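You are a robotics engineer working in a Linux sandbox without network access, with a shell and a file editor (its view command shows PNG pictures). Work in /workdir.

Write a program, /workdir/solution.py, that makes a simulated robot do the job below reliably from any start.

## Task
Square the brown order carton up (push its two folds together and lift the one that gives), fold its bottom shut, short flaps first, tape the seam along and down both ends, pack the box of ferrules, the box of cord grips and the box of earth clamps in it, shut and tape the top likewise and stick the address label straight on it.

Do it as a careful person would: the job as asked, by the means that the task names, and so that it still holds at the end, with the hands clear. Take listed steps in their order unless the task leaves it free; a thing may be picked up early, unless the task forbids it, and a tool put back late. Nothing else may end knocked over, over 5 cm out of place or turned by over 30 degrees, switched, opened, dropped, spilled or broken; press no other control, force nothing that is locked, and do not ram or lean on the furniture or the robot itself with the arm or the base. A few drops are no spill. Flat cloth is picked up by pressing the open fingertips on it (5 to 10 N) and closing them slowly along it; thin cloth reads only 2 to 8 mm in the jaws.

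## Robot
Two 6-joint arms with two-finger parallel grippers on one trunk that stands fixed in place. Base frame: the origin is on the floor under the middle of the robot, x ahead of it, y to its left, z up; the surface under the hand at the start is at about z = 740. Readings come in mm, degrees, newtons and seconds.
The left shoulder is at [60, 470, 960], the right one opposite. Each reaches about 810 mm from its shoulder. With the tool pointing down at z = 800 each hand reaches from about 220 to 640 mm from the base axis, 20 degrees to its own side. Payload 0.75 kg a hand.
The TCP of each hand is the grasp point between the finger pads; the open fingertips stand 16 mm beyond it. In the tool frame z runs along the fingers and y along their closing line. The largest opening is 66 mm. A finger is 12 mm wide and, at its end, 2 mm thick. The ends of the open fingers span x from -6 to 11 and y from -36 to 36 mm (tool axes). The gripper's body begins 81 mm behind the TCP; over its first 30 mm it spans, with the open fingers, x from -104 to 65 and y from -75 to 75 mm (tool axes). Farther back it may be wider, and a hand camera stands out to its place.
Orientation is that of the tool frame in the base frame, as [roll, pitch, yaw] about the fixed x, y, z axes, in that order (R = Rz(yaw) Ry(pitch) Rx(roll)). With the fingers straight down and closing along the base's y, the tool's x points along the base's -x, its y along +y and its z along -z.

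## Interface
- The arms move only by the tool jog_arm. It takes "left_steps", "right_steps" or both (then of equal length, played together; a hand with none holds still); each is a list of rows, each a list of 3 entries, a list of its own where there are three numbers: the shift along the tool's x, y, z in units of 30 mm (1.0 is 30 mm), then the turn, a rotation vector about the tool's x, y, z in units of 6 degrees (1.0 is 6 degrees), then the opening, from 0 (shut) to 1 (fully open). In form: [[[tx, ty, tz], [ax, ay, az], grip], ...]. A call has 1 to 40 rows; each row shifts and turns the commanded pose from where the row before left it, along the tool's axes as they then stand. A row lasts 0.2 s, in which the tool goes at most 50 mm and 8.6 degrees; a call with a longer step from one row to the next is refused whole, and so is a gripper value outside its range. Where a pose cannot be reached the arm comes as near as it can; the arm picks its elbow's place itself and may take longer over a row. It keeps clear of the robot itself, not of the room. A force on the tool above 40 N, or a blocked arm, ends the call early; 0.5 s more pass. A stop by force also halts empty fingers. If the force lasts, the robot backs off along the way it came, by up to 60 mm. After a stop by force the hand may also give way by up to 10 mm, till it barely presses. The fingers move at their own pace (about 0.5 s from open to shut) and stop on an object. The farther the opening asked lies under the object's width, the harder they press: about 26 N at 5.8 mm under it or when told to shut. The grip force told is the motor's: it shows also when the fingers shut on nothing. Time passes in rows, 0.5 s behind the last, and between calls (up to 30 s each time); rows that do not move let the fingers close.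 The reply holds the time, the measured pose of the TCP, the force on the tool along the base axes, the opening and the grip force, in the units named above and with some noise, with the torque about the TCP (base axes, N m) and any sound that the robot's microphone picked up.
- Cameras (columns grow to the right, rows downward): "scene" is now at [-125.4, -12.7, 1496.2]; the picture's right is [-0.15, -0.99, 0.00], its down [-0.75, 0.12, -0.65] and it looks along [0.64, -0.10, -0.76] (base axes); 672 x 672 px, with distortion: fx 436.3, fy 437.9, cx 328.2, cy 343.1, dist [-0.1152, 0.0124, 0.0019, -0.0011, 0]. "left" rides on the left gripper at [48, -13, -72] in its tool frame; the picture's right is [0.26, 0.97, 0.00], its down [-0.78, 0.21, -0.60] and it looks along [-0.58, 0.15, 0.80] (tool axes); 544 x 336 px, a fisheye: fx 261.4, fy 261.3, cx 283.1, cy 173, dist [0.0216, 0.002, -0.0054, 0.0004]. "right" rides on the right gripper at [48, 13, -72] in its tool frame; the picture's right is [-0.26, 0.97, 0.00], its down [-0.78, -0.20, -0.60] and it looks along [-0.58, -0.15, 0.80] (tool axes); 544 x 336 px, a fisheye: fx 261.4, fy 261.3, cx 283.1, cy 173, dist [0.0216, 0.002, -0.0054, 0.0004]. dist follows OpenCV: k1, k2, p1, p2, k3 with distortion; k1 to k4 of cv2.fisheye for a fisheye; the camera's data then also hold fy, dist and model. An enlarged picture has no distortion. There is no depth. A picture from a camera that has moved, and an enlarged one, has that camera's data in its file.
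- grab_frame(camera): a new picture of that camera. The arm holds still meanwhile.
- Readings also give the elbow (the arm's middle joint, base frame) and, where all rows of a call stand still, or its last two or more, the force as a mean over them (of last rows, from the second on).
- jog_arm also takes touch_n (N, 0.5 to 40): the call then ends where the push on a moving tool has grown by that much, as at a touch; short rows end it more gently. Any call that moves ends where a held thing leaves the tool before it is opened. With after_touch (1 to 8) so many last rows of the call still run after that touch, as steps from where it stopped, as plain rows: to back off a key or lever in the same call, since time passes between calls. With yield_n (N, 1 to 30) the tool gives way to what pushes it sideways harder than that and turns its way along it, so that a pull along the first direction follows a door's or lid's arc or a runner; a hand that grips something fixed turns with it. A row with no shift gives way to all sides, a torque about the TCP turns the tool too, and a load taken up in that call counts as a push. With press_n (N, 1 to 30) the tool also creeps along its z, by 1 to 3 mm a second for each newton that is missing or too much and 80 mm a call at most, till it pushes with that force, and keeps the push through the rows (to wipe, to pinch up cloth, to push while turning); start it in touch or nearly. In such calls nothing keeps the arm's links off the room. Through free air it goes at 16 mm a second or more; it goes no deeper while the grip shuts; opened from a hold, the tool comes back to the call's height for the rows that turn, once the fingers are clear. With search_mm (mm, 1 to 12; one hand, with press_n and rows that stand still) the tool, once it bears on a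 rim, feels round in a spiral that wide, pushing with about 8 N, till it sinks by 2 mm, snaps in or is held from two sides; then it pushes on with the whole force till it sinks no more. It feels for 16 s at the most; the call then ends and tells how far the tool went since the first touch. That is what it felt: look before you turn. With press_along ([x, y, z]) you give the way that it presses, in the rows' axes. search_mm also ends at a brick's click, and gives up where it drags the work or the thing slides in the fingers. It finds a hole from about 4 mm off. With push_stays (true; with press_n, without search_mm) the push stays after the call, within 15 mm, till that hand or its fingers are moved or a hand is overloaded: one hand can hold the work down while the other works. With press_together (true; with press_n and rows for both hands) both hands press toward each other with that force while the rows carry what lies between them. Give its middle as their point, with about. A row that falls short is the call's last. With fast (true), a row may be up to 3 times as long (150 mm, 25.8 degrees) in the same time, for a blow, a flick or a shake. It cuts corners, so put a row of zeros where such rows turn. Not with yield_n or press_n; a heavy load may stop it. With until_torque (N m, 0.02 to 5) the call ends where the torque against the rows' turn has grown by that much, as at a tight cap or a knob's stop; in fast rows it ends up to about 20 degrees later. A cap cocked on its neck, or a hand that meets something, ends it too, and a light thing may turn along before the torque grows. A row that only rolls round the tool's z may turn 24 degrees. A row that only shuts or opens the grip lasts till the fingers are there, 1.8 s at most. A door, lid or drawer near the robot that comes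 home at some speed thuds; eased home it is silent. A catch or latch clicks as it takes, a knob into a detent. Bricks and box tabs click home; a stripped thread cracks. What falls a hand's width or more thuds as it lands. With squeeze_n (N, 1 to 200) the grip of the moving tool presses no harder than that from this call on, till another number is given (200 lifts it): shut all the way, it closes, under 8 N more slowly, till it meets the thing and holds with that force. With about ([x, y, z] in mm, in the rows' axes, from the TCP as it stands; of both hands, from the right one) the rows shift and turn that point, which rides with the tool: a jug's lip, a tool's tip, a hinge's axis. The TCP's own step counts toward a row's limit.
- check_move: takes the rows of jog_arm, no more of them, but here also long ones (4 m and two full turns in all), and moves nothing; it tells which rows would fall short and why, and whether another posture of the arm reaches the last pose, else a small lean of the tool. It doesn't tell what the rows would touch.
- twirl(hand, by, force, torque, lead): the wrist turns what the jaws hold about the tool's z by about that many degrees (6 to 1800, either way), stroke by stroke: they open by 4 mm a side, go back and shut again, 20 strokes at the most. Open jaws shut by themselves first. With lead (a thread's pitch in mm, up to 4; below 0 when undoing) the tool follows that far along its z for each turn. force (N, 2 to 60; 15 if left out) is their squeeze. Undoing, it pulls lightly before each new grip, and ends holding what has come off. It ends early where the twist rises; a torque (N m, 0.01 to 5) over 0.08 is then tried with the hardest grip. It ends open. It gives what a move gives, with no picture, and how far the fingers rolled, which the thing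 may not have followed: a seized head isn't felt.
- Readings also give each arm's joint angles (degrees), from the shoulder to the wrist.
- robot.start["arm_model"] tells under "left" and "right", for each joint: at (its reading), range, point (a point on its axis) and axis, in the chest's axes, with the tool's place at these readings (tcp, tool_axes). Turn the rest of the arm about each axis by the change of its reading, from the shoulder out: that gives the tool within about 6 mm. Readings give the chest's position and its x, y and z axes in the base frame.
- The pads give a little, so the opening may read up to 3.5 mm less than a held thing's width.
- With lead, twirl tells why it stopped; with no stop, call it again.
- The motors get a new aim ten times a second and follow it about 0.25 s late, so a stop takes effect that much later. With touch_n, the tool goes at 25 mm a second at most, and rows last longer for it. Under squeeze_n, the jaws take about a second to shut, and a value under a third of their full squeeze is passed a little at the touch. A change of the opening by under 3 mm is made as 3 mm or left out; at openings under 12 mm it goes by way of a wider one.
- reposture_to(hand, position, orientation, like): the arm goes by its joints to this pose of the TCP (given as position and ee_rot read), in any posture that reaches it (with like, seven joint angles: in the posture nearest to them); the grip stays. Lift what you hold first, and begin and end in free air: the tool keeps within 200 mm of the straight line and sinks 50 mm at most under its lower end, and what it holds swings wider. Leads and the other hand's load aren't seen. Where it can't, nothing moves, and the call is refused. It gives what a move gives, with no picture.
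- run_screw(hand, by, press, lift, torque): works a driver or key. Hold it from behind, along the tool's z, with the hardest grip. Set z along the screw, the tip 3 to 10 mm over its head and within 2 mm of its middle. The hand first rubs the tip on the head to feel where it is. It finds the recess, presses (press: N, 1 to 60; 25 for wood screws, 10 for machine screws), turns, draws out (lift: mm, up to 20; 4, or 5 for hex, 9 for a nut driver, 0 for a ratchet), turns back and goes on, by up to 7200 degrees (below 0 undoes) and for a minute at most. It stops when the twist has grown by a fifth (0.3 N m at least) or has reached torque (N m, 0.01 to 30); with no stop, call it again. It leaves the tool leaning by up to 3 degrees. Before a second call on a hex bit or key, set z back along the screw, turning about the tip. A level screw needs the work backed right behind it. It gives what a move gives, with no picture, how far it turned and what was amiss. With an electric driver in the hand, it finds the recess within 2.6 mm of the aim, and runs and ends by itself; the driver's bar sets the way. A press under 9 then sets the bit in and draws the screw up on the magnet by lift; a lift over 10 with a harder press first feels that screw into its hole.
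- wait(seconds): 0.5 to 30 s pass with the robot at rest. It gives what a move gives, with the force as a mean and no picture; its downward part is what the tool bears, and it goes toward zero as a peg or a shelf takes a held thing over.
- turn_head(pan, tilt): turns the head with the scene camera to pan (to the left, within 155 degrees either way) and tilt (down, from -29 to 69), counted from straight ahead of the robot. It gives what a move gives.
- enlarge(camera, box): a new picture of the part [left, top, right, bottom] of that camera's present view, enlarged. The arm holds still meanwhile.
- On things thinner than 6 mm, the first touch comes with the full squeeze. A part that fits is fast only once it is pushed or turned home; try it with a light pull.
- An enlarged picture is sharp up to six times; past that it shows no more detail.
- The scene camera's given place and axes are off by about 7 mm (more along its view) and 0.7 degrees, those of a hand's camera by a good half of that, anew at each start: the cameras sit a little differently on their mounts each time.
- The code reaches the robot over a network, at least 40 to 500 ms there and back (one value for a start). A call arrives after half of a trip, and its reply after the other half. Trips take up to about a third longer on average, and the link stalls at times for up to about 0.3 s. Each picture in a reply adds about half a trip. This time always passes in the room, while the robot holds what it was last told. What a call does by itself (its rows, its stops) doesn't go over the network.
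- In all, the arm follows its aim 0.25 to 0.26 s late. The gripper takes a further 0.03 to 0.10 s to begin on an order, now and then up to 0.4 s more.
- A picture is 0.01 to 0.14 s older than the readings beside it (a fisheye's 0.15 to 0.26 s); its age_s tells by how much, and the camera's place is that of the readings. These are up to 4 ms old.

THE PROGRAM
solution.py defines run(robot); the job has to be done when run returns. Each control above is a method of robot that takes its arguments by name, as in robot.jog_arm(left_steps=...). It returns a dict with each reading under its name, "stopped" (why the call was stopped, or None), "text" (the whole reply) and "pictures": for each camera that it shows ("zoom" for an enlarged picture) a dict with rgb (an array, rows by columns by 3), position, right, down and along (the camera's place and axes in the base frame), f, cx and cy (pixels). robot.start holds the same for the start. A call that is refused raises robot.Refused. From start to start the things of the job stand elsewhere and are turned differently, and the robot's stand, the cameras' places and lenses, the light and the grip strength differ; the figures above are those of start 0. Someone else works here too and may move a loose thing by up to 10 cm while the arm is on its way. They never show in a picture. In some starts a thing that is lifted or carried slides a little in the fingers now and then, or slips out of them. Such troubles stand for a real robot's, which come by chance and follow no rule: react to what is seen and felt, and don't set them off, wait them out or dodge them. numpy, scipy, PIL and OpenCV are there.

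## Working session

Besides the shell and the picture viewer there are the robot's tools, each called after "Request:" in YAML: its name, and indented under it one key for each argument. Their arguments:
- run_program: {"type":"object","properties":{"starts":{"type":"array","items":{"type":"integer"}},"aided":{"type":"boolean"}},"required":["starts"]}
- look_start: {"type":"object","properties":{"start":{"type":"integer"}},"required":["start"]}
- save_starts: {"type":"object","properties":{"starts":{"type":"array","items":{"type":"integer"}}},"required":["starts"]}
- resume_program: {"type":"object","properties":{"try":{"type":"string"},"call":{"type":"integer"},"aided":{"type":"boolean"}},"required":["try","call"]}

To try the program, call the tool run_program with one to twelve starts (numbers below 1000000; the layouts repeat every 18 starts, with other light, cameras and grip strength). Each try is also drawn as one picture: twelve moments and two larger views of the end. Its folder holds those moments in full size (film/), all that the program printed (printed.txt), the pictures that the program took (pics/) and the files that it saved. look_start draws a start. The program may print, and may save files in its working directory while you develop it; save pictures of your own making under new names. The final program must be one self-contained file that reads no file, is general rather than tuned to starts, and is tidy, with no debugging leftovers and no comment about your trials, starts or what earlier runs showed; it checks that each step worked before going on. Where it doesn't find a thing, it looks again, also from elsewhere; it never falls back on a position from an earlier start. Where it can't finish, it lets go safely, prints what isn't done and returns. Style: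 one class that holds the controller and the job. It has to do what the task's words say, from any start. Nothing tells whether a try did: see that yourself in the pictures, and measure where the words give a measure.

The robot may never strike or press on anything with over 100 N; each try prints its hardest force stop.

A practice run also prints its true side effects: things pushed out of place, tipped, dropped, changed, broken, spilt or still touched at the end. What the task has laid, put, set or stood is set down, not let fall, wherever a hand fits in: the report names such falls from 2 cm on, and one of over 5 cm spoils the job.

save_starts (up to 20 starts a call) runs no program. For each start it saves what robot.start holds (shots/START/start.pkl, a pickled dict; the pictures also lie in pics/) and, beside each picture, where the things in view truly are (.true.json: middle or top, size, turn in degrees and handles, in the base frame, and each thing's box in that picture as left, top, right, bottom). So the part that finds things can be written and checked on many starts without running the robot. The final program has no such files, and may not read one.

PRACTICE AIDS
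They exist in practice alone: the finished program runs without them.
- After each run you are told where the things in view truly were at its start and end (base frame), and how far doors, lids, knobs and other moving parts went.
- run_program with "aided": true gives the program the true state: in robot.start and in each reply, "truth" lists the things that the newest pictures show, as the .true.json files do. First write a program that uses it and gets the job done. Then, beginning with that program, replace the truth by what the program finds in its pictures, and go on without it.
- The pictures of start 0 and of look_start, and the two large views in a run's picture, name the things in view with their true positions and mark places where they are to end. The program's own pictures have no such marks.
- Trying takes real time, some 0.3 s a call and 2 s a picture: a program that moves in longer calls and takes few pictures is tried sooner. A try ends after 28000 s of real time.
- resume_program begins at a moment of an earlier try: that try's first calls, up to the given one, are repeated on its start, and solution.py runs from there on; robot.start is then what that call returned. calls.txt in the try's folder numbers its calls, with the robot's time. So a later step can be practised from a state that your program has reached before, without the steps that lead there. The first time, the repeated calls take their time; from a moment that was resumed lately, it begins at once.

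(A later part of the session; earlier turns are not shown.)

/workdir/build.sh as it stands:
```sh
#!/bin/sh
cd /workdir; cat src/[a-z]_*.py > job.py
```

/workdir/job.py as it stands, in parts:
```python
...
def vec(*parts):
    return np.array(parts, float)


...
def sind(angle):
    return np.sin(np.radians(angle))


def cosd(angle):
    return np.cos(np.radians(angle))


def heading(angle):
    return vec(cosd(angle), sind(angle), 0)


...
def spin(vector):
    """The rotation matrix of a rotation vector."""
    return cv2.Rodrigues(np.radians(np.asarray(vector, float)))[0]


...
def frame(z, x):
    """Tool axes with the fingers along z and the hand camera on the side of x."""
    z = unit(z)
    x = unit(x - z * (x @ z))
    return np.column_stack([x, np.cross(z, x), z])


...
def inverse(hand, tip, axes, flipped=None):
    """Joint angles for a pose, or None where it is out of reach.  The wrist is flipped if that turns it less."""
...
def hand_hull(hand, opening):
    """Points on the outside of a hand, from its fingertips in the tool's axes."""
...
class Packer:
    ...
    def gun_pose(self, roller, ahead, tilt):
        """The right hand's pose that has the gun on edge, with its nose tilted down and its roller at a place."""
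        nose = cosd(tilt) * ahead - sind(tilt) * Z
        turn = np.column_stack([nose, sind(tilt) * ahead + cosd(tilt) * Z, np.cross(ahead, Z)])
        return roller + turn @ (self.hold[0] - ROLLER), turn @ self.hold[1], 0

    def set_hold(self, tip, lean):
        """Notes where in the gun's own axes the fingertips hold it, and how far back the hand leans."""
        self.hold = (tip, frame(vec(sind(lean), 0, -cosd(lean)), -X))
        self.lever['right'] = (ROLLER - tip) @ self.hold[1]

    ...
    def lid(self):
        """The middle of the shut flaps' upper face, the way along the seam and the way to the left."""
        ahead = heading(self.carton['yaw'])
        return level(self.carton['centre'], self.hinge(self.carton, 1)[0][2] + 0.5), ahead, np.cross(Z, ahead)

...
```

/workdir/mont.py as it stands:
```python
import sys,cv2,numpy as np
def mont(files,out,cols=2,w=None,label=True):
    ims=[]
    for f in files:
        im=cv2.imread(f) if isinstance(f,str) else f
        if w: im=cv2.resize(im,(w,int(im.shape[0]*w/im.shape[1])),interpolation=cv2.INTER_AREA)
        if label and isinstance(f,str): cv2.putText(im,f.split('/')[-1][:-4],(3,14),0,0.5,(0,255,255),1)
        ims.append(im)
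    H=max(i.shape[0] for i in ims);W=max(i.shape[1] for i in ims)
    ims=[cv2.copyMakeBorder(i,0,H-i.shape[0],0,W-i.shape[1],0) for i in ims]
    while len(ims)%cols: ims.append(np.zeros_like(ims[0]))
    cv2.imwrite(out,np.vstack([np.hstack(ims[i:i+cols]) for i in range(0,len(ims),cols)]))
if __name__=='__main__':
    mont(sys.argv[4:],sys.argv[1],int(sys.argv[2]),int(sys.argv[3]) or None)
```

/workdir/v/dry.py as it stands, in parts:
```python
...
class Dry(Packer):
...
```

View /tmp/m.png

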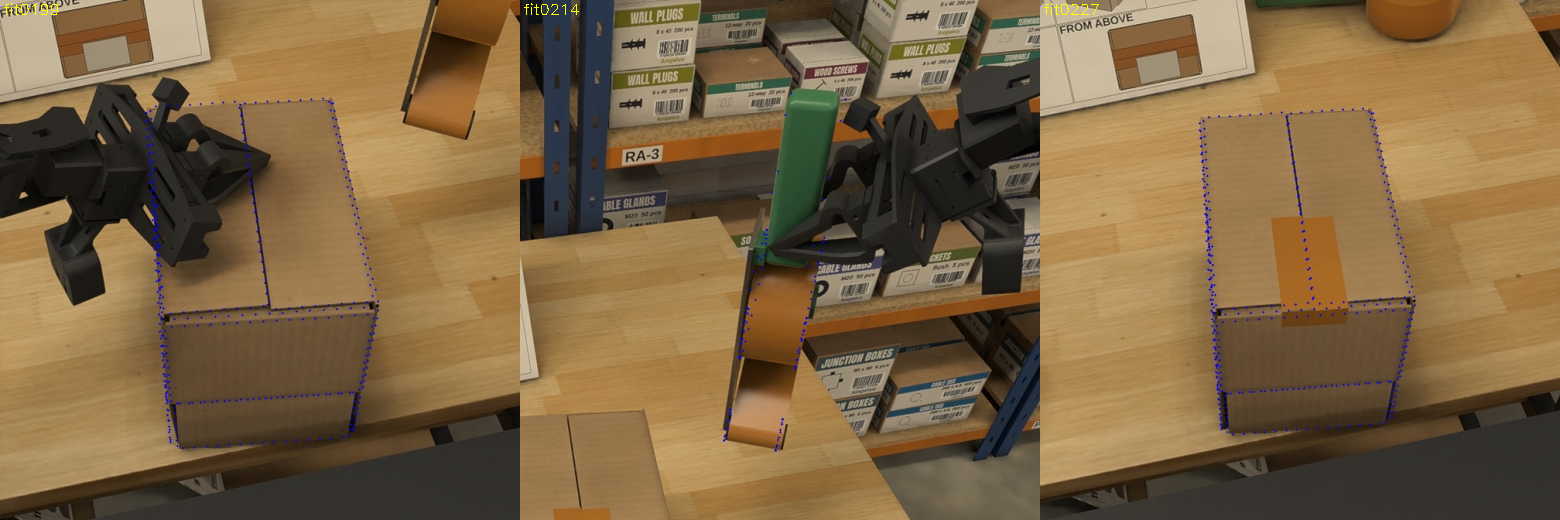

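```bash
cd /workdir; for s in 7 12; do echo "#### $s"; cut -c1-150 runs/092_start$s/log.txt | awk '/standing it/{f=1} f' | grep -v '^   #[0-9]* [LR] \[' | grep -v "crease:" | uniq -s 8 | head -44; done; grep "crease:" runs/092_start2/log.txt | head -12
```

```text
#### 7
== standing it bottom up done: call 115 t=244
   #116 legs [ 364.4 -145.9] yaw -14.6 ang 87 [ 4  0 -2  0] q0.30 f0.60 | err [ 4.  -0.4] 0.4 z866 tilt 90 th 86.6 
   #117 wedge:1103 R [ 254.8 -113.5 1013.4] m[-2.5 -0.7 -1.5] w0 F[-4 -6 -1]
   #118 legs [ 364.  -145.9] yaw -14.6 ang 87 [ 4  0 -2  0] q0.28 f0.58 | err [ 3.6 -0.4] 0.4 z866 tilt 90 th 86.6 
   #119 wedge:1103 R [ 256.7 -112.2 1015.5] m[-0.5  0.7  0.5] w0 F[-5 -7 -3]
   #120 wedge:1105 R [ 305.7 -119.5  910.2] m[0.5 6.  7.2] w0 F[1 4 3]
   #121 wedge:1107 R [ 297.9 -122.7 1005.1] m[2.3 0.2 1.1] w0 F[-2  0 -4]
   #123 legs [ 374.8 -148.4] yaw -14.1 ang 88 [60  0 -2  0] q0.35 f0.63 | err [ 4.  -0.5] -0.1 z866 tilt 90 th 86.8 rB54
   #125 legs [ 374.  -148.4] yaw -14.6 ang 86 [60  0 -2  0] q0.33 f0.61 | err [ 3.2 -0.5] -0.6 z866 tilt 90 th 86.8 rB54
   ! #128 stopped in row 8 (right hand): the held thing left the tool
   #133 legs [ 374.8 -147.6] yaw -11.8 ang 89 [18  0 -2  0] q0.34 f0.62 | err [ 4.9 -0.9] 0.2 z866 tilt 90 th 87.3 rB85
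   #134 wedge:1103 R [ 488.5 -167.2 1014.7] m[-2.7 -0.4 -1.2] w0 F[-7 -5 -3]
   #135 legs [ 374.4 -147.6] yaw -11.9 ang 88 [18  0 -2  0] q0.34 f0.63 | err [ 4.6 -0.9] 0.1 z866 tilt 90 th 87.3 rB85
   #136 wedge:1103 R [ 491.6 -166.5 1015.1] m[ 0.4  0.3 -0.8] w0 F[-8 -6 -4]
   #137 wedge:1105 R [ 440.9 -156.2  904.5] m[ 4.8 -0.6  1.5] w0 F[-7 -6 -1]
   #138 wedge:1107 R [ 448.3 -157.8 1004.1] m[ 2.5 -0.2  0.1] w0 F[ 0  1 -4]
   #140 legs [ 363.6 -144.6] yaw -9.4 ang 88 [18  0 70  0] q0.11 f0.51 | err [41.3 -8. ] -0.4 z866 tilt 90 th 87.2 lB22 rB85
   #141 legs [ 327.1 -138. ] yaw -9.5 ang 88 [18  0 22  0] q0.36 f0.64 | err [ 4.8 -1.4] -0.5 z866 tilt 90 th 87.2 lB22 rB85
   #142 wedge:1103 R [ 420.  -146.  1005.8] m[-2.3  2.9 -1.2] w0 F[-5 -5 -2]
   #143 legs [ 327.1 -138.1] yaw -9.8 ang 88 [18  0 22  0] q0.31 f0.62 | err [ 4.8 -1.5] -0.8 z866 tilt 90 th 87.2 lB22 rB85
   #144 wedge:1103 R [ 422.1 -148.4 1006.8] m[-0.3  0.5 -0.2] w0 F[-3 -3  0]
   #145 wedge:1105 R [ 399.9 -147.   912.5] m[10.8 -3.3  9.5] w0 F[-1 -5  6]
   #146 wedge:1107 R [ 402.5 -147.6 1003.3] m[ 3.6 -2.3 -0.7] w0 F[ 1  0 -4]
   #148 legs [ 319.  -136.6] yaw -9.4 ang 88 [ 18   0 108   0] q0.34 f0.61 | err [ 5.6 -1. ] -0.4 z866 tilt 90 th 87.2 lB54 rB84
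FAILED #148 a short flap stands too high [('fold_flaps', 1128)]
   #149 legs [ 319.  -137.1] yaw -9.5 ang 88 [ 89  -1 108   0] q0.36 f0.61 | err [ 5.6 -1.5] -0.5 z866 tilt 90 th 87.2 lB54 rB84
   #150 wedge:1103 R [ 280.8 -218.6 1020. ] m[ 0.6 -0.7  0.1] w0 F[-5 -6 -3]
   #151 legs [ 318.6 -137.6] yaw -9.8 ang 88 [ 89  -1 108   0] q0.35 f0.60 | err [ 5.3 -2. ] -0.8 z866 tilt 90 th 87.2 lB54 rB84
   ! #152 stopped in row 23 (right hand): the force on the tool passed its limit at 47 N (the readings are from after the stop)
   #152 wedge:1105 R [ 286.9 -183.3  980.3] m[0. 0. 0.] w0 F[2 4 9]
FAILED #152 a hand was stopped [('fold_flaps', 1131), ('wedge', 1105), ('move', 408)]
FAILED #152 the right hand cannot reach [ 289. -162. 1084.] [('move', 404)]
FAILED #152 the right hand cannot reach [ 290. -157. 1043.] [('move', 404)]
#### 12
== standing it bottom up done: call 110 t=263
   #111 legs [ 368.1 -149.6] yaw -16.2 ang 88 [ 1  0 -1  0] q0.43 f0.72 | err [ 2.2 -2. ] -1.2 z866 tilt 90 th 87.1 
   #112 wedge:1103 R [ 257.3 -110.4 1014.7] m[-2.3  2.4 -1. ] w0 F[-5 -6 -3]
   #113 legs [ 367.4 -149.6] yaw -16.4 ang 88 [ 1  0 -1  0] q0.47 f0.75 | err [ 1.4 -2. ] -1.4 z866 tilt 90 th 87.1 
   #114 wedge:1103 R [ 259.5 -112.8 1016.1] m[-0.1  0.   0.4] w0 F[ 2  2 -4]
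   #115 wedge:1105 R [ 306.1 -125.2  911.4] m[-3.2  2.1  8.4] w0 F[3 6 5]
   #116 wedge:1107 R [ 300.  -126.1 1003.7] m[ 0.3 -1.7 -0.3] w0 F[ 0  0 -4]
   #118 legs [ 377.8 -151.1] yaw -16.4 ang 88 [64  0 -1  0] q0.51 f0.74 | err [ 2.9 -2.5] -1.4 z866 tilt 90 th 87.0 rB54
   #120 legs [ 377.8 -150.6] yaw -16.0 ang 88 [64  0 -1  0] q0.53 f0.82 | err [ 2.9 -2. ] -1.0 z866 tilt 90 th 87.0 rB54
   ! #123 stopped in row 8 (right hand): the held thing left the tool
   #128 legs [ 375.8 -147.6] yaw -13.2 ang 88 [15  0 -1  0] q0.52 f0.76 | err [ 1.9 -1.9] -1.2 z866 tilt 90 th 87.3 rB86
   #129 wedge:1103 R [ 489.4 -168.3 1017.1] m[-1.1  1.1  1.2] w0 F[-7 -6 -2]
   #130 legs [ 375.8 -148.4] yaw -13.8 ang 88 [15  0 -1  0] q0.51 f0.76 | err [ 1.9 -2.6] -1.8 z866 tilt 90 th 87.3 rB86
   #131 wedge:1103 R [ 491.6 -170.4 1015.4] m[ 1.  -1.1 -0.5] w0 F[7 7 1]
   #132 wedge:1105 R [ 438.7 -160.3  902.7] m[ 1.5 -2.1 -0.3] w0 F[-4 -6  1]
   #133 wedge:1107 R [ 448.1 -161.8 1003.2] m[ 1.3 -1.2 -0.8] w0 F[ 2  1 -4]
   #135 legs [ 339. -138.] yaw -11.9 ang 84 [15  0 30  0] q0.23 f0.70 | err [15.1 -4. ] -0.9 z866 tilt 90 th 87.2 lB21 rB86
   #136 wedge:1103 R [ 427.2 -152.2 1000.1] m[-0.9 -0.6 -2.2] w0 F[-4 -6 -1]
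   #137 legs [ 327.5 -136.1] yaw -12.2 ang 88 [15  0 30  0] q0.29 f0.68 | err [ 3.6 -2.1] -1.2 z866 tilt 90 th 87.2 lB21 rB86
   #138 wedge:1103 R [ 415.3 -151.5 1000.3] m[-1.2 -1.2 -1.9] w0 F[5 7 2]
   #139 legs [ 329.4 -136.6] yaw -11.9 ang 90 [15  0 30  0] q0.30 f0.71 | err [ 5.5 -2.6] -0.9 z866 tilt 90 th 87.2 lB21 rB86
   #140 wedge:1103 R [ 416.8 -149.7 1003.3] m[0.3 0.5 1. ] w0 F[-4 -6 -2]
   #141 wedge:1105 R [ 403.2 -146.2  914.1] m[12.1 -1.6 11.1] w0 F[-1 -4  8]
   #142 wedge:1107 R [ 402.  -146.5 1005. ] m[1.2 0.1 1. ] w0 F[ 0  1 -4]
   #144 legs [ 317.9 -135.1] yaw -12.4 ang 88 [15  0 56  0] q0.43 f0.73 | err [ 3.  -2.1] -1.4 z866 tilt 90 th 87.2 lB54 rB86
   #146 legs [ 317.9 -134.1] yaw -12.0 ang 88 [15  0 56  0] q0.43 f0.72 | err [ 3.  -1.1] -1.0 z866 tilt 90 th 87.2 lB54 rB86
   ! #148 stopped in row 8 (right hand): the held thing left the tool
   #153 legs [ 320.6 -139.1] yaw -9.5 ang 87 [15  0 86  0] q0.41 f0.73 | err [ 3.  -2.3] -1.5 z866 tilt 90 th 87.2 lB85 rB86
FAILED #153 a short flap stands too high [('fold_flaps', 1128)]
   #154 legs [ 320.6 -138. ] yaw -9.5 ang 87 [ 90   3  86 108] q0.42 f0.65 | err [ 3.  -1.2] -1.5 z866 tilt 90 th 87.2 lB85 rB86
   #155 wedge:1103 R [ 308.3  -50.9 1019.1] m[-1.3  1.6 -0. ] w0 F[-3 -6 -1]
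   #156 legs [ 321.  -137.6] yaw -9.1 ang 87 [ 90   3  86 108] q0.24 f0.52 | err [ 3.4 -0.8] -1.1 z866 tilt 90 th 87.2 lB85 rB86
   #157 wedge:1103 R [ 310.   -53.  1017.1] m[ 0.4 -0.5 -2. ] w0 F[5 8 2]
   #158 wedge:1103 R [ 309.3  -52.1 1019.8] m[-0.3  0.4  0.7] w0 F[ 0  1 -5]
   #159 wedge:1105 R [304.2 -98.2 923. ] m[2.5 1.9 7. ] w0 F[-1 -4  4]
   #160 wedge:1107 R [ 302.9  -91.6 1010. ] m[-0.1  0.6  2. ] w0 F[ 0  2 -4]
   #162 legs [ 319.1 -143.8] yaw -8.8 ang 89 [ 90  44  86 108] q0.18 f0.48 | err [ 2.7 -1.7] -0.8 z866 tilt 90 th 88.7 fB46 lB88 rB86
   #163 legs [ 323.2 -144.1] yaw -9.0 ang 84 [ 90  44  86 108] q0.17 f0.51 | err [ 6.8 -2. ] -1.0 z866 tilt 90 th 88.7 fB46 lB88 rB86
== folding its bottom done: call 164 t=409
   #165 legs [ 318.4 -143.8] yaw -9.1 ang 92 [ 90  44  86 108] q0.15 f0.48 | err [ 2.  -1.7] -1.1 z866 tilt 90 th 88.7 fB46 lB88 rB86
   #166 legs [ 319.5 -144.2] yaw -9.0 ang 91 [ 90  44  86 108] q0.22 f0.53 | err [ 3.1 -2.2] -1.0 z866 tilt 90 th 88.7 fB46 lB88 rB86
   #170 legs [ 319.5 -143.9] yaw -8.8 ang 90 [ 90  44  86 108] q0.17 f0.47 | err [ 3.1 -1.8] -0.8 z866 tilt 90 th 88.7 fB46 lB88 rB86
   #171 legs [ 319.5 -144.2] yaw -9.0 ang 90 [ 90  44  86 108] q0.22 f0.52 | err [ 3.1 -2.2] -1.0 z866 tilt 90 th 88.7 fB46 lB88 rB86
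   #180 legs [ 361.9 -150.4] yaw -10.8 ang 90 [ 90  44  86 108] q0.22 f0.50 | err [ 3.1 -1.8] -0.8 z866 tilt 90 th 88.6 fB45 lB88 rB86
   #132 crease:1081 R [ 411.8 -161.3 1006.7] m[-0.2 -2.2 -0.9] w66 F[-7 -6 -4]
   #134 crease:1081 R [ 413.  -160.4 1008. ] m[ 1.  -1.3  0.4] w66 F[-8 -7 -3]
   #135 crease:1082 R [ 457.7 -170.1  892.4] m[1.7 0.  4.9] w66 F[2 1 6]
   #136 crease:1083 R [ 464.2 -171.7  890.1] m[0.8 0.3 0.1] w20 F[-9 -6  0]
   #137 crease:1086 R [ 411.9 -159.  1006.7] m[-0.5  0.1 -0.9] w66 F[8 7 0]
   #140 crease:1081 R [ 414.5 -161.3 1008.1] m[-1.8 -2.1  0.5] w66 F[-7 -5 -2]
   #142 crease:1081 R [ 417.9 -160.5 1007.7] m[ 1.6 -1.3  0.2] w66 F[-8 -7 -4]
   #143 crease:1081 R [ 417.6 -159.3 1006.2] m[ 1.2 -0.1 -1.3] w66 F[11  8  4]
   #144 crease:1081 R [ 415.5 -160.  1007.3] m[-0.9 -0.7 -0.3] w66 F[6 3 1]
   #145 crease:1082 R [ 460.9 -170.2  890.1] m[ 0.7 -0.1  2.6] w66 F[1 1 5]
   #147 crease:1083 R [ 465.8 -170.6  890.4] m[-0.3  0.9  0.2] w15 F[-2 -1 -1]
   #148 crease:1086 R [ 414.7 -159.5 1008.6] m[-1.7  0.4  1.1] w66 F[9 8 2]
```

```bash
cd /workdir; grep -h " hold " runs/09[01]_start3/printed.txt runs/08[789]*/printed.txt 2>/dev/null | cut -c1-170 | head; grep -h " hold " runs/092*/log.txt | cut -c1-170; grep -n "def gunpose" -A22 dev.py
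```

```text
   #200 hold [-46.  -20.  -16.5] 40.8 w 21.9 0.7385568801131384 true tip [-40.6 -20.7 -13.4] lean 39.7 roller err [ 0.4 -1.7  5.7]
   #249 hold [-49. -20. -16.] 41.1 w 22.2 0.7597795013280537 true tip [-41.7 -20.1 -12.6] lean 39.8 roller err [-9.   3.1  8.5]
   #273 hold [-45.5 -20.  -19. ] 39.3 w 21.9 0.7291943839703273 true tip [-40.5 -20.6 -16. ] lean 38.5 roller err [ 0.9 -0.6  5.3]
   #299 hold [-48.5 -20.  -19. ] 42.2 w 22.2 0.703280020981998 true tip [-42.5 -21.2 -14.7] lean 41.4 roller err [ 7.8 -0.9  6. ]
   #197 hold [-49.5 -20.  -18.5] 40.4 w 21.9 true tip [-40.9 -20.7 -14.9] lean 39.5 roller err [-1.9  1.6  8.5]
   #258 hold [-54.  -20.  -13.5] 16.8 w 21.9 true tip [-46.8 -20.3 -14.9] lean 17.5 roller err [-0.8  4.4  5.5]
   #196 hold [-45.  -20.  -17.5] 40.4 w 21.9 0.4898835874733563 true tip [-40.9 -20.4 -13.5] lean 39.1 roller err [ 1.9 -2.2  4.4]
   #245 hold [-36. -20. -19.] 40.0 w 22.5 0.3766209300135012 true tip [-45.9 -20.1 -16. ] lean 37.9 roller err [-11.3   0.5  -7.9]
   #274 hold [-58.  -20.  -22.5] 41.1 w 21.9 0.4676596612936135 true tip [-52.5 -21.  -18.9] lean 40.3 roller err [ 8.1 -3.3  5.6]
   #300 hold [-63. -20. -26.] 40.8 w 22.2 0.4436688916748551 true tip [-56.8 -20.5 -21.9] lean 40.3 roller err [ 20.3 -11.3   6.6]
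   #150 hold [-44. -20. -15.] 42.6 w 21.6 0.7133818542090083 true tip [-36.9 -16.4  -5.7] lean 41.8 roller err [1.6 4.8 6.9]
   #173 hold [-47.5 -20.  -16. ] 42.2 w 21.6 0.7059175432006011 true tip [-40.9 -16.4  -6.6] lean 41.1 roller err [1.1 6.2 6.2]
   #208 hold [-43. -20. -15.] 42.2 w 21.6 0.710497477652348 true tip [-36.7 -17.2  -5.6] lean 41.7 roller err [4.1 6.6 6.1]
   #232 hold [-53.5 -20.  -16. ] 41.9 w 21.8 0.693339810641085 true tip [-47.5 -16.9  -6.7] lean 40.7 roller err [5.  3.3 5.5]
   #269 hold [-45.5 -20.  -15. ] 42.2 w 21.6 0.7080576259292976 true tip [-38.7 -16.4  -6.2] lean 41.8 roller err [1.9 5.7 6.6]
   #291 hold [-51. -20. -15.] 43.0 w 21.8 0.6880910921661441 true tip [-44.4 -16.8  -6.8] lean 42.1 roller err [4.8 1.6 6.1]
   #329 hold [-42.5 -20.  -14.5] 42.2 w 21.6 0.7101884678248664 true tip [-35.8 -16.7  -5.9] lean 41.6 roller err [2.9 6.2 6.4]
   #352 hold [-48.  -20.  -14.5] 41.5 w 21.8 0.6959132658951879 true tip [-40.6 -16.   -6.5] lean 41.2 roller err [4.2 4.9 6.5]
   #193 hold [-46.5 -20.  -16. ] 42.2 w 21.7 0.743246672496019 true tip [-39.1 -14.3  -9.6] lean 41.1 roller err [-0.7  3.3  6.8]
   #232 hold [-49.5 -20.  -16. ] 41.5 w 21.7 0.7365181840947157 true tip [-40.3 -14.  -10.1] lean 40.9 roller err [-2.5  5.1  8.7]
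   #255 hold [-53.  -20.  -17.5] 29.5 w 22.1 0.6518548857530796 true tip [-43.5 -13.5 -12.5] lean 28.1 roller err [-9.4  5.4 10. ]
   #277 hold [-47.  -20.  -16.5] 42.6 w 21.7 0.7497833408596789 true tip [-38.5 -13.7  -8.7] lean 41.6 roller err [-1.7  6.5  8. ]
   #192 hold [-44. -20. -19.] 40.0 w 21.9 0.7352323266102282 true tip [-37.3 -18.3 -15.1] lean 38.9 roller err [-2.4  0.1  7. ]
   #216 hold [-45.  -20.  -17.5] 23.5 w 21.9 0.6617795980546985 true tip [-39.4 -18.6 -14. ] lean 22.3 roller err [-0.6  1.6  5.7]
   #194 hold [-45.5 -20.  -12. ] 44.5 w 21.7 0.7604665946168542 true tip [-35.2 -14.   -8.4] lean 42.9 roller err [-5.1  0.4  9.6]
   #214 hold [-43. -20. -13.] 41.9 w 21.8 0.7831984120269554 true tip [-33.4 -14.3  -9.7] lean 40.5 roller err [-10.1   5.1   9.8]
201:def gunpose(t,guess):
202-    from scipy.optimize import least_squares
203-    g=next((x for x in things(t) if 'gun' in x['name']),None)
204-    if g is None: return None
205-    c=A(*g['centre']); hd=A(*g['handles'][0])
206-    def res(v):
207-        R=Ro.from_rotvec(v).as_matrix()@guess
208-        tilt=np.degrees(np.arccos(np.clip(R[2,2],-1,1))); yaw=np.degrees(np.arctan2(R[1,0],R[0,0]))
209-        return np.r_[R@A(-94,-16,0)+c-hd,tilt-g['tilt'],((yaw-g['yaw']+180)%360-180)*np.hypot(R[0,0],R[1,0]),v*.3]
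210-    v=least_squares(res,np.zeros(3)).x
211-    return c,Ro.from_rotvec(v).as_matrix()@guess
212-ROLLER=A(141.5,-50.5,0)
213-def gunR(m,e):
214-    xg=-np.cos(np.radians(e))*m-np.sin(np.radians(e))*Z; zg=-np.cross(m,Z)
215-    return np.column_stack([xg,np.cross(zg,xg),zg])
216-def viewpose(h,eye,target):
217-    best=None; al=unit(np.asarray(target,float)-eye)
218-    for a in range(0,360,15):
219-        up=rot(al,a)@unit(Z-al*al[2]); p,R=campose(h,np.asarray(eye,float),target,up); q=ik(h,p,R)
220-        if q is None or not ok(h,p,R): continue
221-        c=abs(q[3])+abs(q[5])+(200 if abs(q[4])<15 else 0)+(500 if min(p[2],(p+R@A(-104,0,-100))[2])<800 else 0)
222-        if best is None or c<best[0]: best=(c,p,R)
223-    return best[1:]
```

```bash
cd /workdir; python3 mont.py /tmp/m.png 3 520 runs/092_start1/fit0198.jpg runs/092_start1/fit0233.jpg runs/092_start1/fit0236.jpg; grep -n "cal " runs/092_start1/log.txt
```

```text
2:   cal True [-5.6 -3.3 11.4  0.1  0.3 -0.3] [ 0.9 -0.  -0.  -1.8 -0.5  1.6] [ 0.9  0.4 -0.4 -3.4  0.6  0.5]
```

View /tmp/m.png

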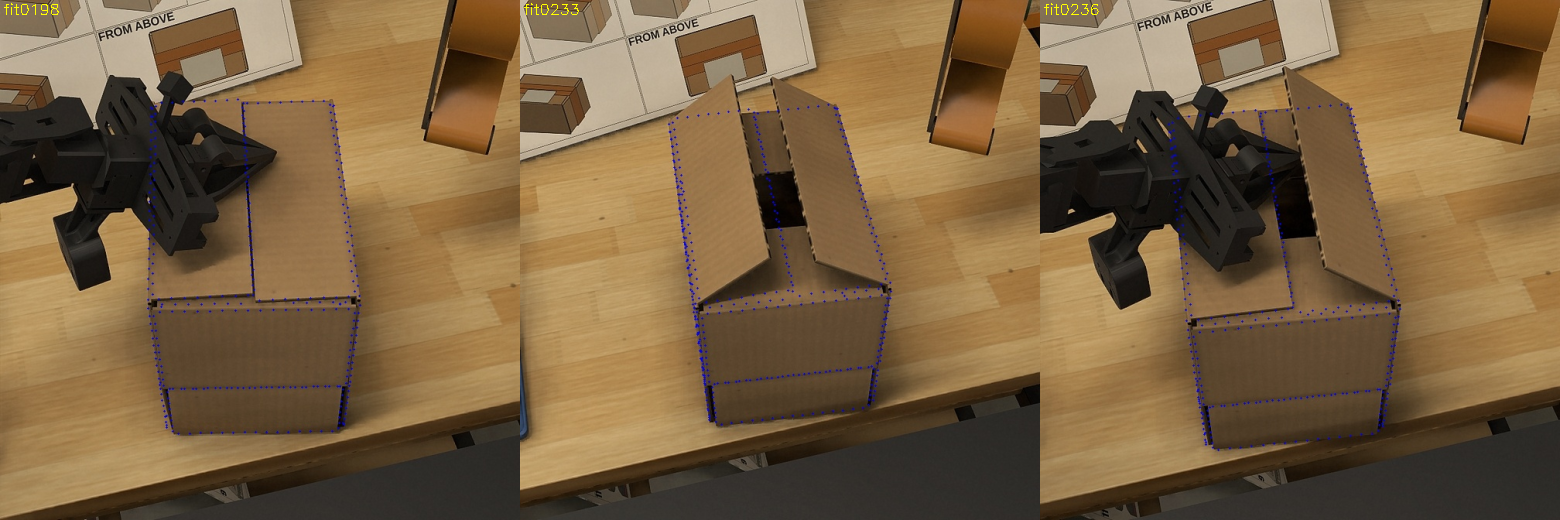

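```bash
cd /workdir; cat v/ed.py; cat v/dry.py; cat v/dryall.sh
```

```text
def sub(p,*pairs):
    p='/workdir/'+p; s=open(p).read()
    for a,b in pairs:
        assert a in s,(p,a)
        s=s.replace(a,b)
    open(p,'w').write(s)
def cut(p,a,b,new):
    p='/workdir/'+p; s=open(p).read(); i=s.index(a); j=s.index(b,i+1) if b else len(s)
    open(p,'w').write(s[:i]+new+s[j:])
import sys; sys.path.insert(0,'/workdir')
from job import *
import pickle, traceback, copy, time
np.set_printoptions(precision=0,suppress=True,linewidth=200)
LAY=pickle.load(open('/workdir/v/layouts.pkl','rb'))
LAY[4]['near']=300; LAY[15]['carton'].update(centre=vec(510,-223,0),yaw=-10)
import os; V=os.environ.get('V')
class R:
    class Refused(Exception): pass
    start={h+'_joint angles':np.insert(PARK,2,0) for h in SIDE}
    def wait(s,seconds): return s.start
class Dry(Packer):
    def __init__(s,n):
        super().__init__(R()); L=copy.deepcopy(LAY[n]); s.L=L; s.adrift=set()
        for k in('gun','tray','label','near','far','carton'): setattr(s,k,L[k])
        del s.obstacles['unknown']; s.obstacles.update(L['obstacles'])
        if not any('leaflet' in k for k in s.obstacles) or n==17:
            s.far=max(s.carton['centre'][0]+190,600)
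            for back in (0,30,60,90): s.obstacles[f'leaflet {back}']=(vec(s.far+back+60,s.tray['centre'][1]-200,800+2.3*back),0,60,212)
        s.mark_obstacles(); s.note_carton(s.carton); s.overview={'position':vec(-125,-12,1496)}; s.rows=0; s.low={}; s.w={}
        if len(L['boxes'])<3: L['boxes']={k:dict(centre=level(s.tray['centre']+e*92*heading(s.tray['yaw']),744+BOXES[k][2]),yaw=s.tray['yaw']+90) for k,e in zip(BOXES,(-1,0,1))}
    def joints(s,h): return s.goal[h][0] if hasattr(s,'goal') else PARK
    def width(s,h): return s.w.get(h,22)
    def play(s,paths,**o):
        s.rows+=max(map(len,paths.values()))+3
        for h,p in paths.items():
            last=s.goal[h][0]
            for q,w,f in p:
                tip,ax,J,_=arm_chain(h,q); P=np.vstack([hand_hull(h,round(w)),s.carried[h]])@ax.T+tip
                for name,(top,yaw,a,b) in s.obstacles.items():
                    if name=='carton' or (name=='tray' and len(s.packed)==3): continue
                    l=(P-top)@spin(Z*yaw); g=np.c_[abs(l[:,:2])-(a,b),l[:,2]]; d=(np.linalg.norm(np.maximum(g,0),axis=1)+np.minimum(g.max(1),0)).min()
                    if d<8: k=h[0]+':'+name[:4]; s.low[k]=min(s.low.get(k,99),round(d))
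                if abs(q-last).max()>20: s.low[h[0]+':jump']=max(s.low.get(h[0]+':jump',0),round(abs(q-last).max()))
                if q[2]<20: s.low[h[0]+':q3']=round(min(s.low.get(h[0]+':q3',99),q[2]))
                last=q
            s.goal[h]=p[-1]
            if V: print('   ',traceback.extract_stack()[-3].name,traceback.extract_stack()[-3].lineno,h[0],len(p),forward(h,last)[0],last)
        s.heard+='rip'; return True
    def settle(s,*h,**k): pass
    def anchor(s,h): pass
    def feel(s,h,p,w): s.move(**{h:p}); return 0
    def look(s,*a): pass
    def locate(s,*states,loose=None,reach=0,swing=0,**e): return s.note_carton({**s.carton,**e,**(states[0] if states else {})})
    def see_gun(s): s.w['right']=22; return s.gun
    def see_label(s): return s.label
    def see_hold(s):
        s.show_gun()
    def see_tape(s,r): return True
    def see_box(s,n): s.w={h:BOXES[n][1] for h in SIDE}; return s.boxes.setdefault(n,s.L['boxes'][n])
    def put_in(s,h,n): s.low['by']=h[0]; super().put_in(h,n)
    def hand_over(s,n): s.low['handover']=1; super().hand_over(n)
if __name__=='__main__':
  for n in map(int,sys.argv[1:]) if sys.argv[1:] else range(18):
    d=Dry(n); out=[]; t=time.time()
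    for i,(name,f) in enumerate(d.steps()[1:]):
        d.low={}; V=os.environ.get('V')==str(i+1)
        try: f()
        except RuntimeError as e:
            tb=[x for x in traceback.extract_tb(e.__traceback__) if x.name not in('move','travel','route','<module>','approach','roll','park')]
            out.append(f'[{i+1} FAIL {tb[-1].name}:{tb[-1].lineno} {e}]')
            if i+1<4: break
            for h in SIDE: d.goal[h]=(PARK,66,np.zeros(3)); d.empty(h)
            d.mark_obstacles()
            if i+1 in(4,12): d.carton['flaps']=[90]*4
            if i+1 in(5,13): d.carton['yaw']=-10
            if i+1==7: d.carton.update(lie='upright',flaps=[0]*4,centre=vec(385,d.tray_edge()-192,0))
        skip={**dict.fromkeys((4,6,12,14),('r:roll','r:hand')),15:('l:feed',),**dict.fromkeys((8,9,10),(':tray',))}.get(i+1,())
        low={k:v for k,v in d.low.items() if not any(x in k for x in skip)}
        if low: out.append(f'{i+1}:'+','.join(f'{k}={v}' for k,v in low.items()))
    print(n,f'{d.rows*.2:.0f}s/{time.time()-t:.0f}',' '.join(out),flush=True)
cd /workdir; ./build.sh; cd v; (python3 dry.py 0 1 2 3 4 5 6 7 8 > d1.txt 2>&1 & python3 dry.py 9 10 11 12 13 14 15 16 17 > d2.txt 2>&1; wait); cat d1.txt d2.txt | sed 's/hand cannot reach/!/g; s/the //g' | cut -c1-330
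```

```bash
cd /workdir; cat > /tmp/c.py <<'E'
import sys; sys.path.insert(0,'/workdir')
from job import *
np.set_printoptions(precision=0,suppress=True,linewidth=200)
for hd in (112,104,100,95,90):
  for along,aside in((32,-16),(45,-14)):
    ax=frame(-sind(66)*heading(hd)-cosd(66)*Z,Z); P=hand_hull('left',0)@ax.T+vec(along,aside,0)
    near=P[P[:,0]<5]; i=near[:,1].argmin()
    r=[inverse('left',vec(x,y,z)+spin(-10*Z)@vec(along,aside-18,0),spin(-10*Z)@ax) for x,y in((360,-150),(380,-165),(360,-200),(390,-200)) for z in (1008,928,860)]
    low=P[(P[:,1]<74)&(P[:,1]>aside+12)]
    print(hd,along,aside,near[i],'lowest over lid',low[:,2].min().round(),[None if q is None else int(q[2]) for q in r])
E
python3 /tmp/c.py
```

```text
112 32 -16 [-1. 10. 41.] lowest over lid -3.0 [55, 61, 62, 41, 50, 51, 20, 36, 38, None, None, None]
112 45 -14 [ 2. 21. 52.] lowest over lid -3.0 [51, 58, 59, 36, 45, 47, None, 29, None, None, None, None]
104 32 -16 [ 3. 14. 41.] lowest over lid -3.0 [49, 56, 57, 32, 42, 44, None, 25, None, None, None, None]
104 45 -14 [-45.  38.  54.] lowest over lid -3.0 [44, 52, 53, 21, 36, 38, None, None, None, None, None, None]
100 32 -16 [ 5. 16. 41.] lowest over lid -3.0 [44, 52, 53, 21, 36, 38, None, None, None, None, None, None]
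100 45 -14 [-41.  44.  54.] lowest over lid -3.0 [39, 48, 49, None, 28, None, None, None, None, None, None, None]
95 32 -16 [ 1. 30. 52.] lowest over lid -3.0 [37, 46, 47, None, 24, None, None, None, None, None, None, None]
95 45 -14 [-36.  51.  54.] lowest over lid -3.0 [29, 40, 42, None, None, None, None, None, None, None, None, None]
90 32 -16 [ 5. 33. 52.] lowest over lid -3.0 [23, 37, 39, None, None, None, None, None, None, None, None, None]
90 45 -14 [-5. 58. 54.] lowest over lid -3.0 [None, 29, None, None, None, None, None, None, None, None, None, None]
```

```bash
cd /workdir; cat > /tmp/c.py <<'E'
import sys; sys.path.insert(0,'/workdir/v')
from dry import *
d=Dry(3); d.set_hold(vec(-38,-17,-11),41)
for lie in('legs','upright'):
 for x,y in((345,-150),(360,-150),(392,-161),(410,-175),(360,-200)):
  for yaw in(-16,-10,-4):
    d.carton=dict(lie=lie,centre=vec(x,y,0),yaw=yaw,angle=90,flaps=[90]*4); top,ah,l=d.lid()
    o=[]
    for al,up,t in((5,85,24),(70,55,24),(70,15,24),(50,15,24),(-98,15,20),(-118,-50,17),(-150,40,22)):
        q=inverse('right',*d.gun_pose(top+al*ah+up*Z,ah,t)[:2],True); o.append('None' if q is None else '%d/%d/%d'%(q[2],q[3],q[4]))
    print(lie,x,y,yaw,*o)
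E
python3 /tmp/c.py
```

```text
legs 345 -150 -16 126/96/-56 133/86/-42 137/76/-43 137/79/-47 125/94/-74 125/92/-77 115/100/-79
legs 345 -150 -10 131/95/-49 136/81/-32 141/68/-35 141/73/-39 133/92/-71 134/89/-76 124/99/-77
legs 345 -150 -4 136/96/-40 139/75/-22 144/55/-26 145/63/-30 141/89/-68 143/86/-74 132/98/-75
legs 360 -150 -16 126/95/-53 132/84/-38 137/73/-40 137/77/-44 126/93/-72 127/90/-76 116/99/-77
legs 360 -150 -10 131/94/-45 136/79/-29 141/63/-32 141/69/-36 135/90/-69 136/87/-74 125/98/-75
legs 360 -150 -4 136/95/-35 138/69/-18 144/48/-23 145/57/-27 143/87/-66 145/83/-73 134/97/-73
legs 392 -161 -16 128/94/-45 132/79/-31 137/65/-34 137/70/-38 130/89/-68 132/86/-73 121/97/-73
legs 392 -161 -10 132/93/-36 135/70/-21 140/51/-26 141/59/-29 139/86/-64 141/82/-71 130/95/-71
legs 392 -161 -4 136/94/-25 137/48/-11 143/26/-19 144/39/-21 147/83/-60 150/77/-70 139/94/-69
legs 410 -175 -16 129/93/-41 133/75/-26 138/59/-30 138/65/-33 134/87/-65 136/83/-72 125/96/-71
legs 410 -175 -10 134/93/-31 136/62/-16 141/41/-22 142/50/-25 142/84/-62 145/79/-70 134/94/-69
legs 410 -175 -4 137/96/-19 137/16/-8 143/7/-17 144/22/-18 150/81/-57 154/74/-69 142/94/-66
legs 360 -200 -16 134/97/-53 140/85/-35 145/72/-37 145/76/-42 135/95/-75 136/93/-78 125/101/-81
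legs 360 -200 -10 138/98/-45 143/81/-24 148/61/-27 149/69/-32 143/93/-73 145/91/-77 133/100/-80
legs 360 -200 -4 142/102/-34 145/71/-10 151/37/-17 152/54/-20 150/92/-71 153/90/-77 141/101/-80
upright 345 -150 -16 135/86/-55 140/69/-45 143/61/-49 143/66/-52 129/90/-73 125/89/-77 120/98/-77
upright 345 -150 -10 140/82/-49 144/59/-38 148/49/-44 148/55/-47 138/87/-71 135/86/-76 129/95/-75
upright 345 -150 -4 146/76/-41 148/44/-31 151/34/-40 152/42/-42 146/83/-69 144/82/-76 138/94/-73
upright 360 -150 -16 135/84/-53 140/66/-43 143/57/-47 142/62/-50 130/88/-72 127/87/-76 122/96/-75
upright 360 -150 -10 140/79/-46 144/54/-36 147/44/-43 147/51/-45 139/84/-70 136/83/-75 131/94/-73
upright 360 -150 -4 145/73/-37 147/37/-29 150/28/-38 151/36/-40 148/80/-68 145/78/-75 140/91/-72
upright 392 -161 -16 136/79/-46 140/57/-37 143/48/-43 143/53/-46 135/83/-68 132/82/-74 127/93/-72
upright 392 -161 -10 142/72/-38 143/42/-31 146/33/-39 147/40/-41 144/78/-66 141/77/-74 136/90/-70
upright 392 -161 -4 146/63/-29 146/19/-26 149/14/-36 151/22/-37 152/73/-64 151/72/-75 145/88/-68
upright 410 -175 -16 138/76/-42 141/50/-34 144/41/-41 144/47/-43 138/80/-67 136/79/-74 131/91/-70
upright 410 -175 -10 143/68/-34 144/32/-28 147/24/-37 148/31/-39 147/75/-65 145/74/-74 141/88/-68
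upright 410 -175 -4 147/54/-23 146/5/-25 149/4/-36 151/11/-36 156/69/-62 155/68/-76 149/86/-66
upright 360 -200 -16 144/85/-53 148/63/-40 152/52/-46 152/59/-49 140/90/-74 136/90/-78 131/98/-78
upright 360 -200 -10 149/81/-45 152/49/-31 156/37/-41 156/46/-43 148/88/-73 145/87/-78 140/97/-77
upright 360 -200 -4 153/77/-34 154/25/-24 158/17/-36 160/28/-38 156/85/-72 154/85/-78 148/97/-77
```

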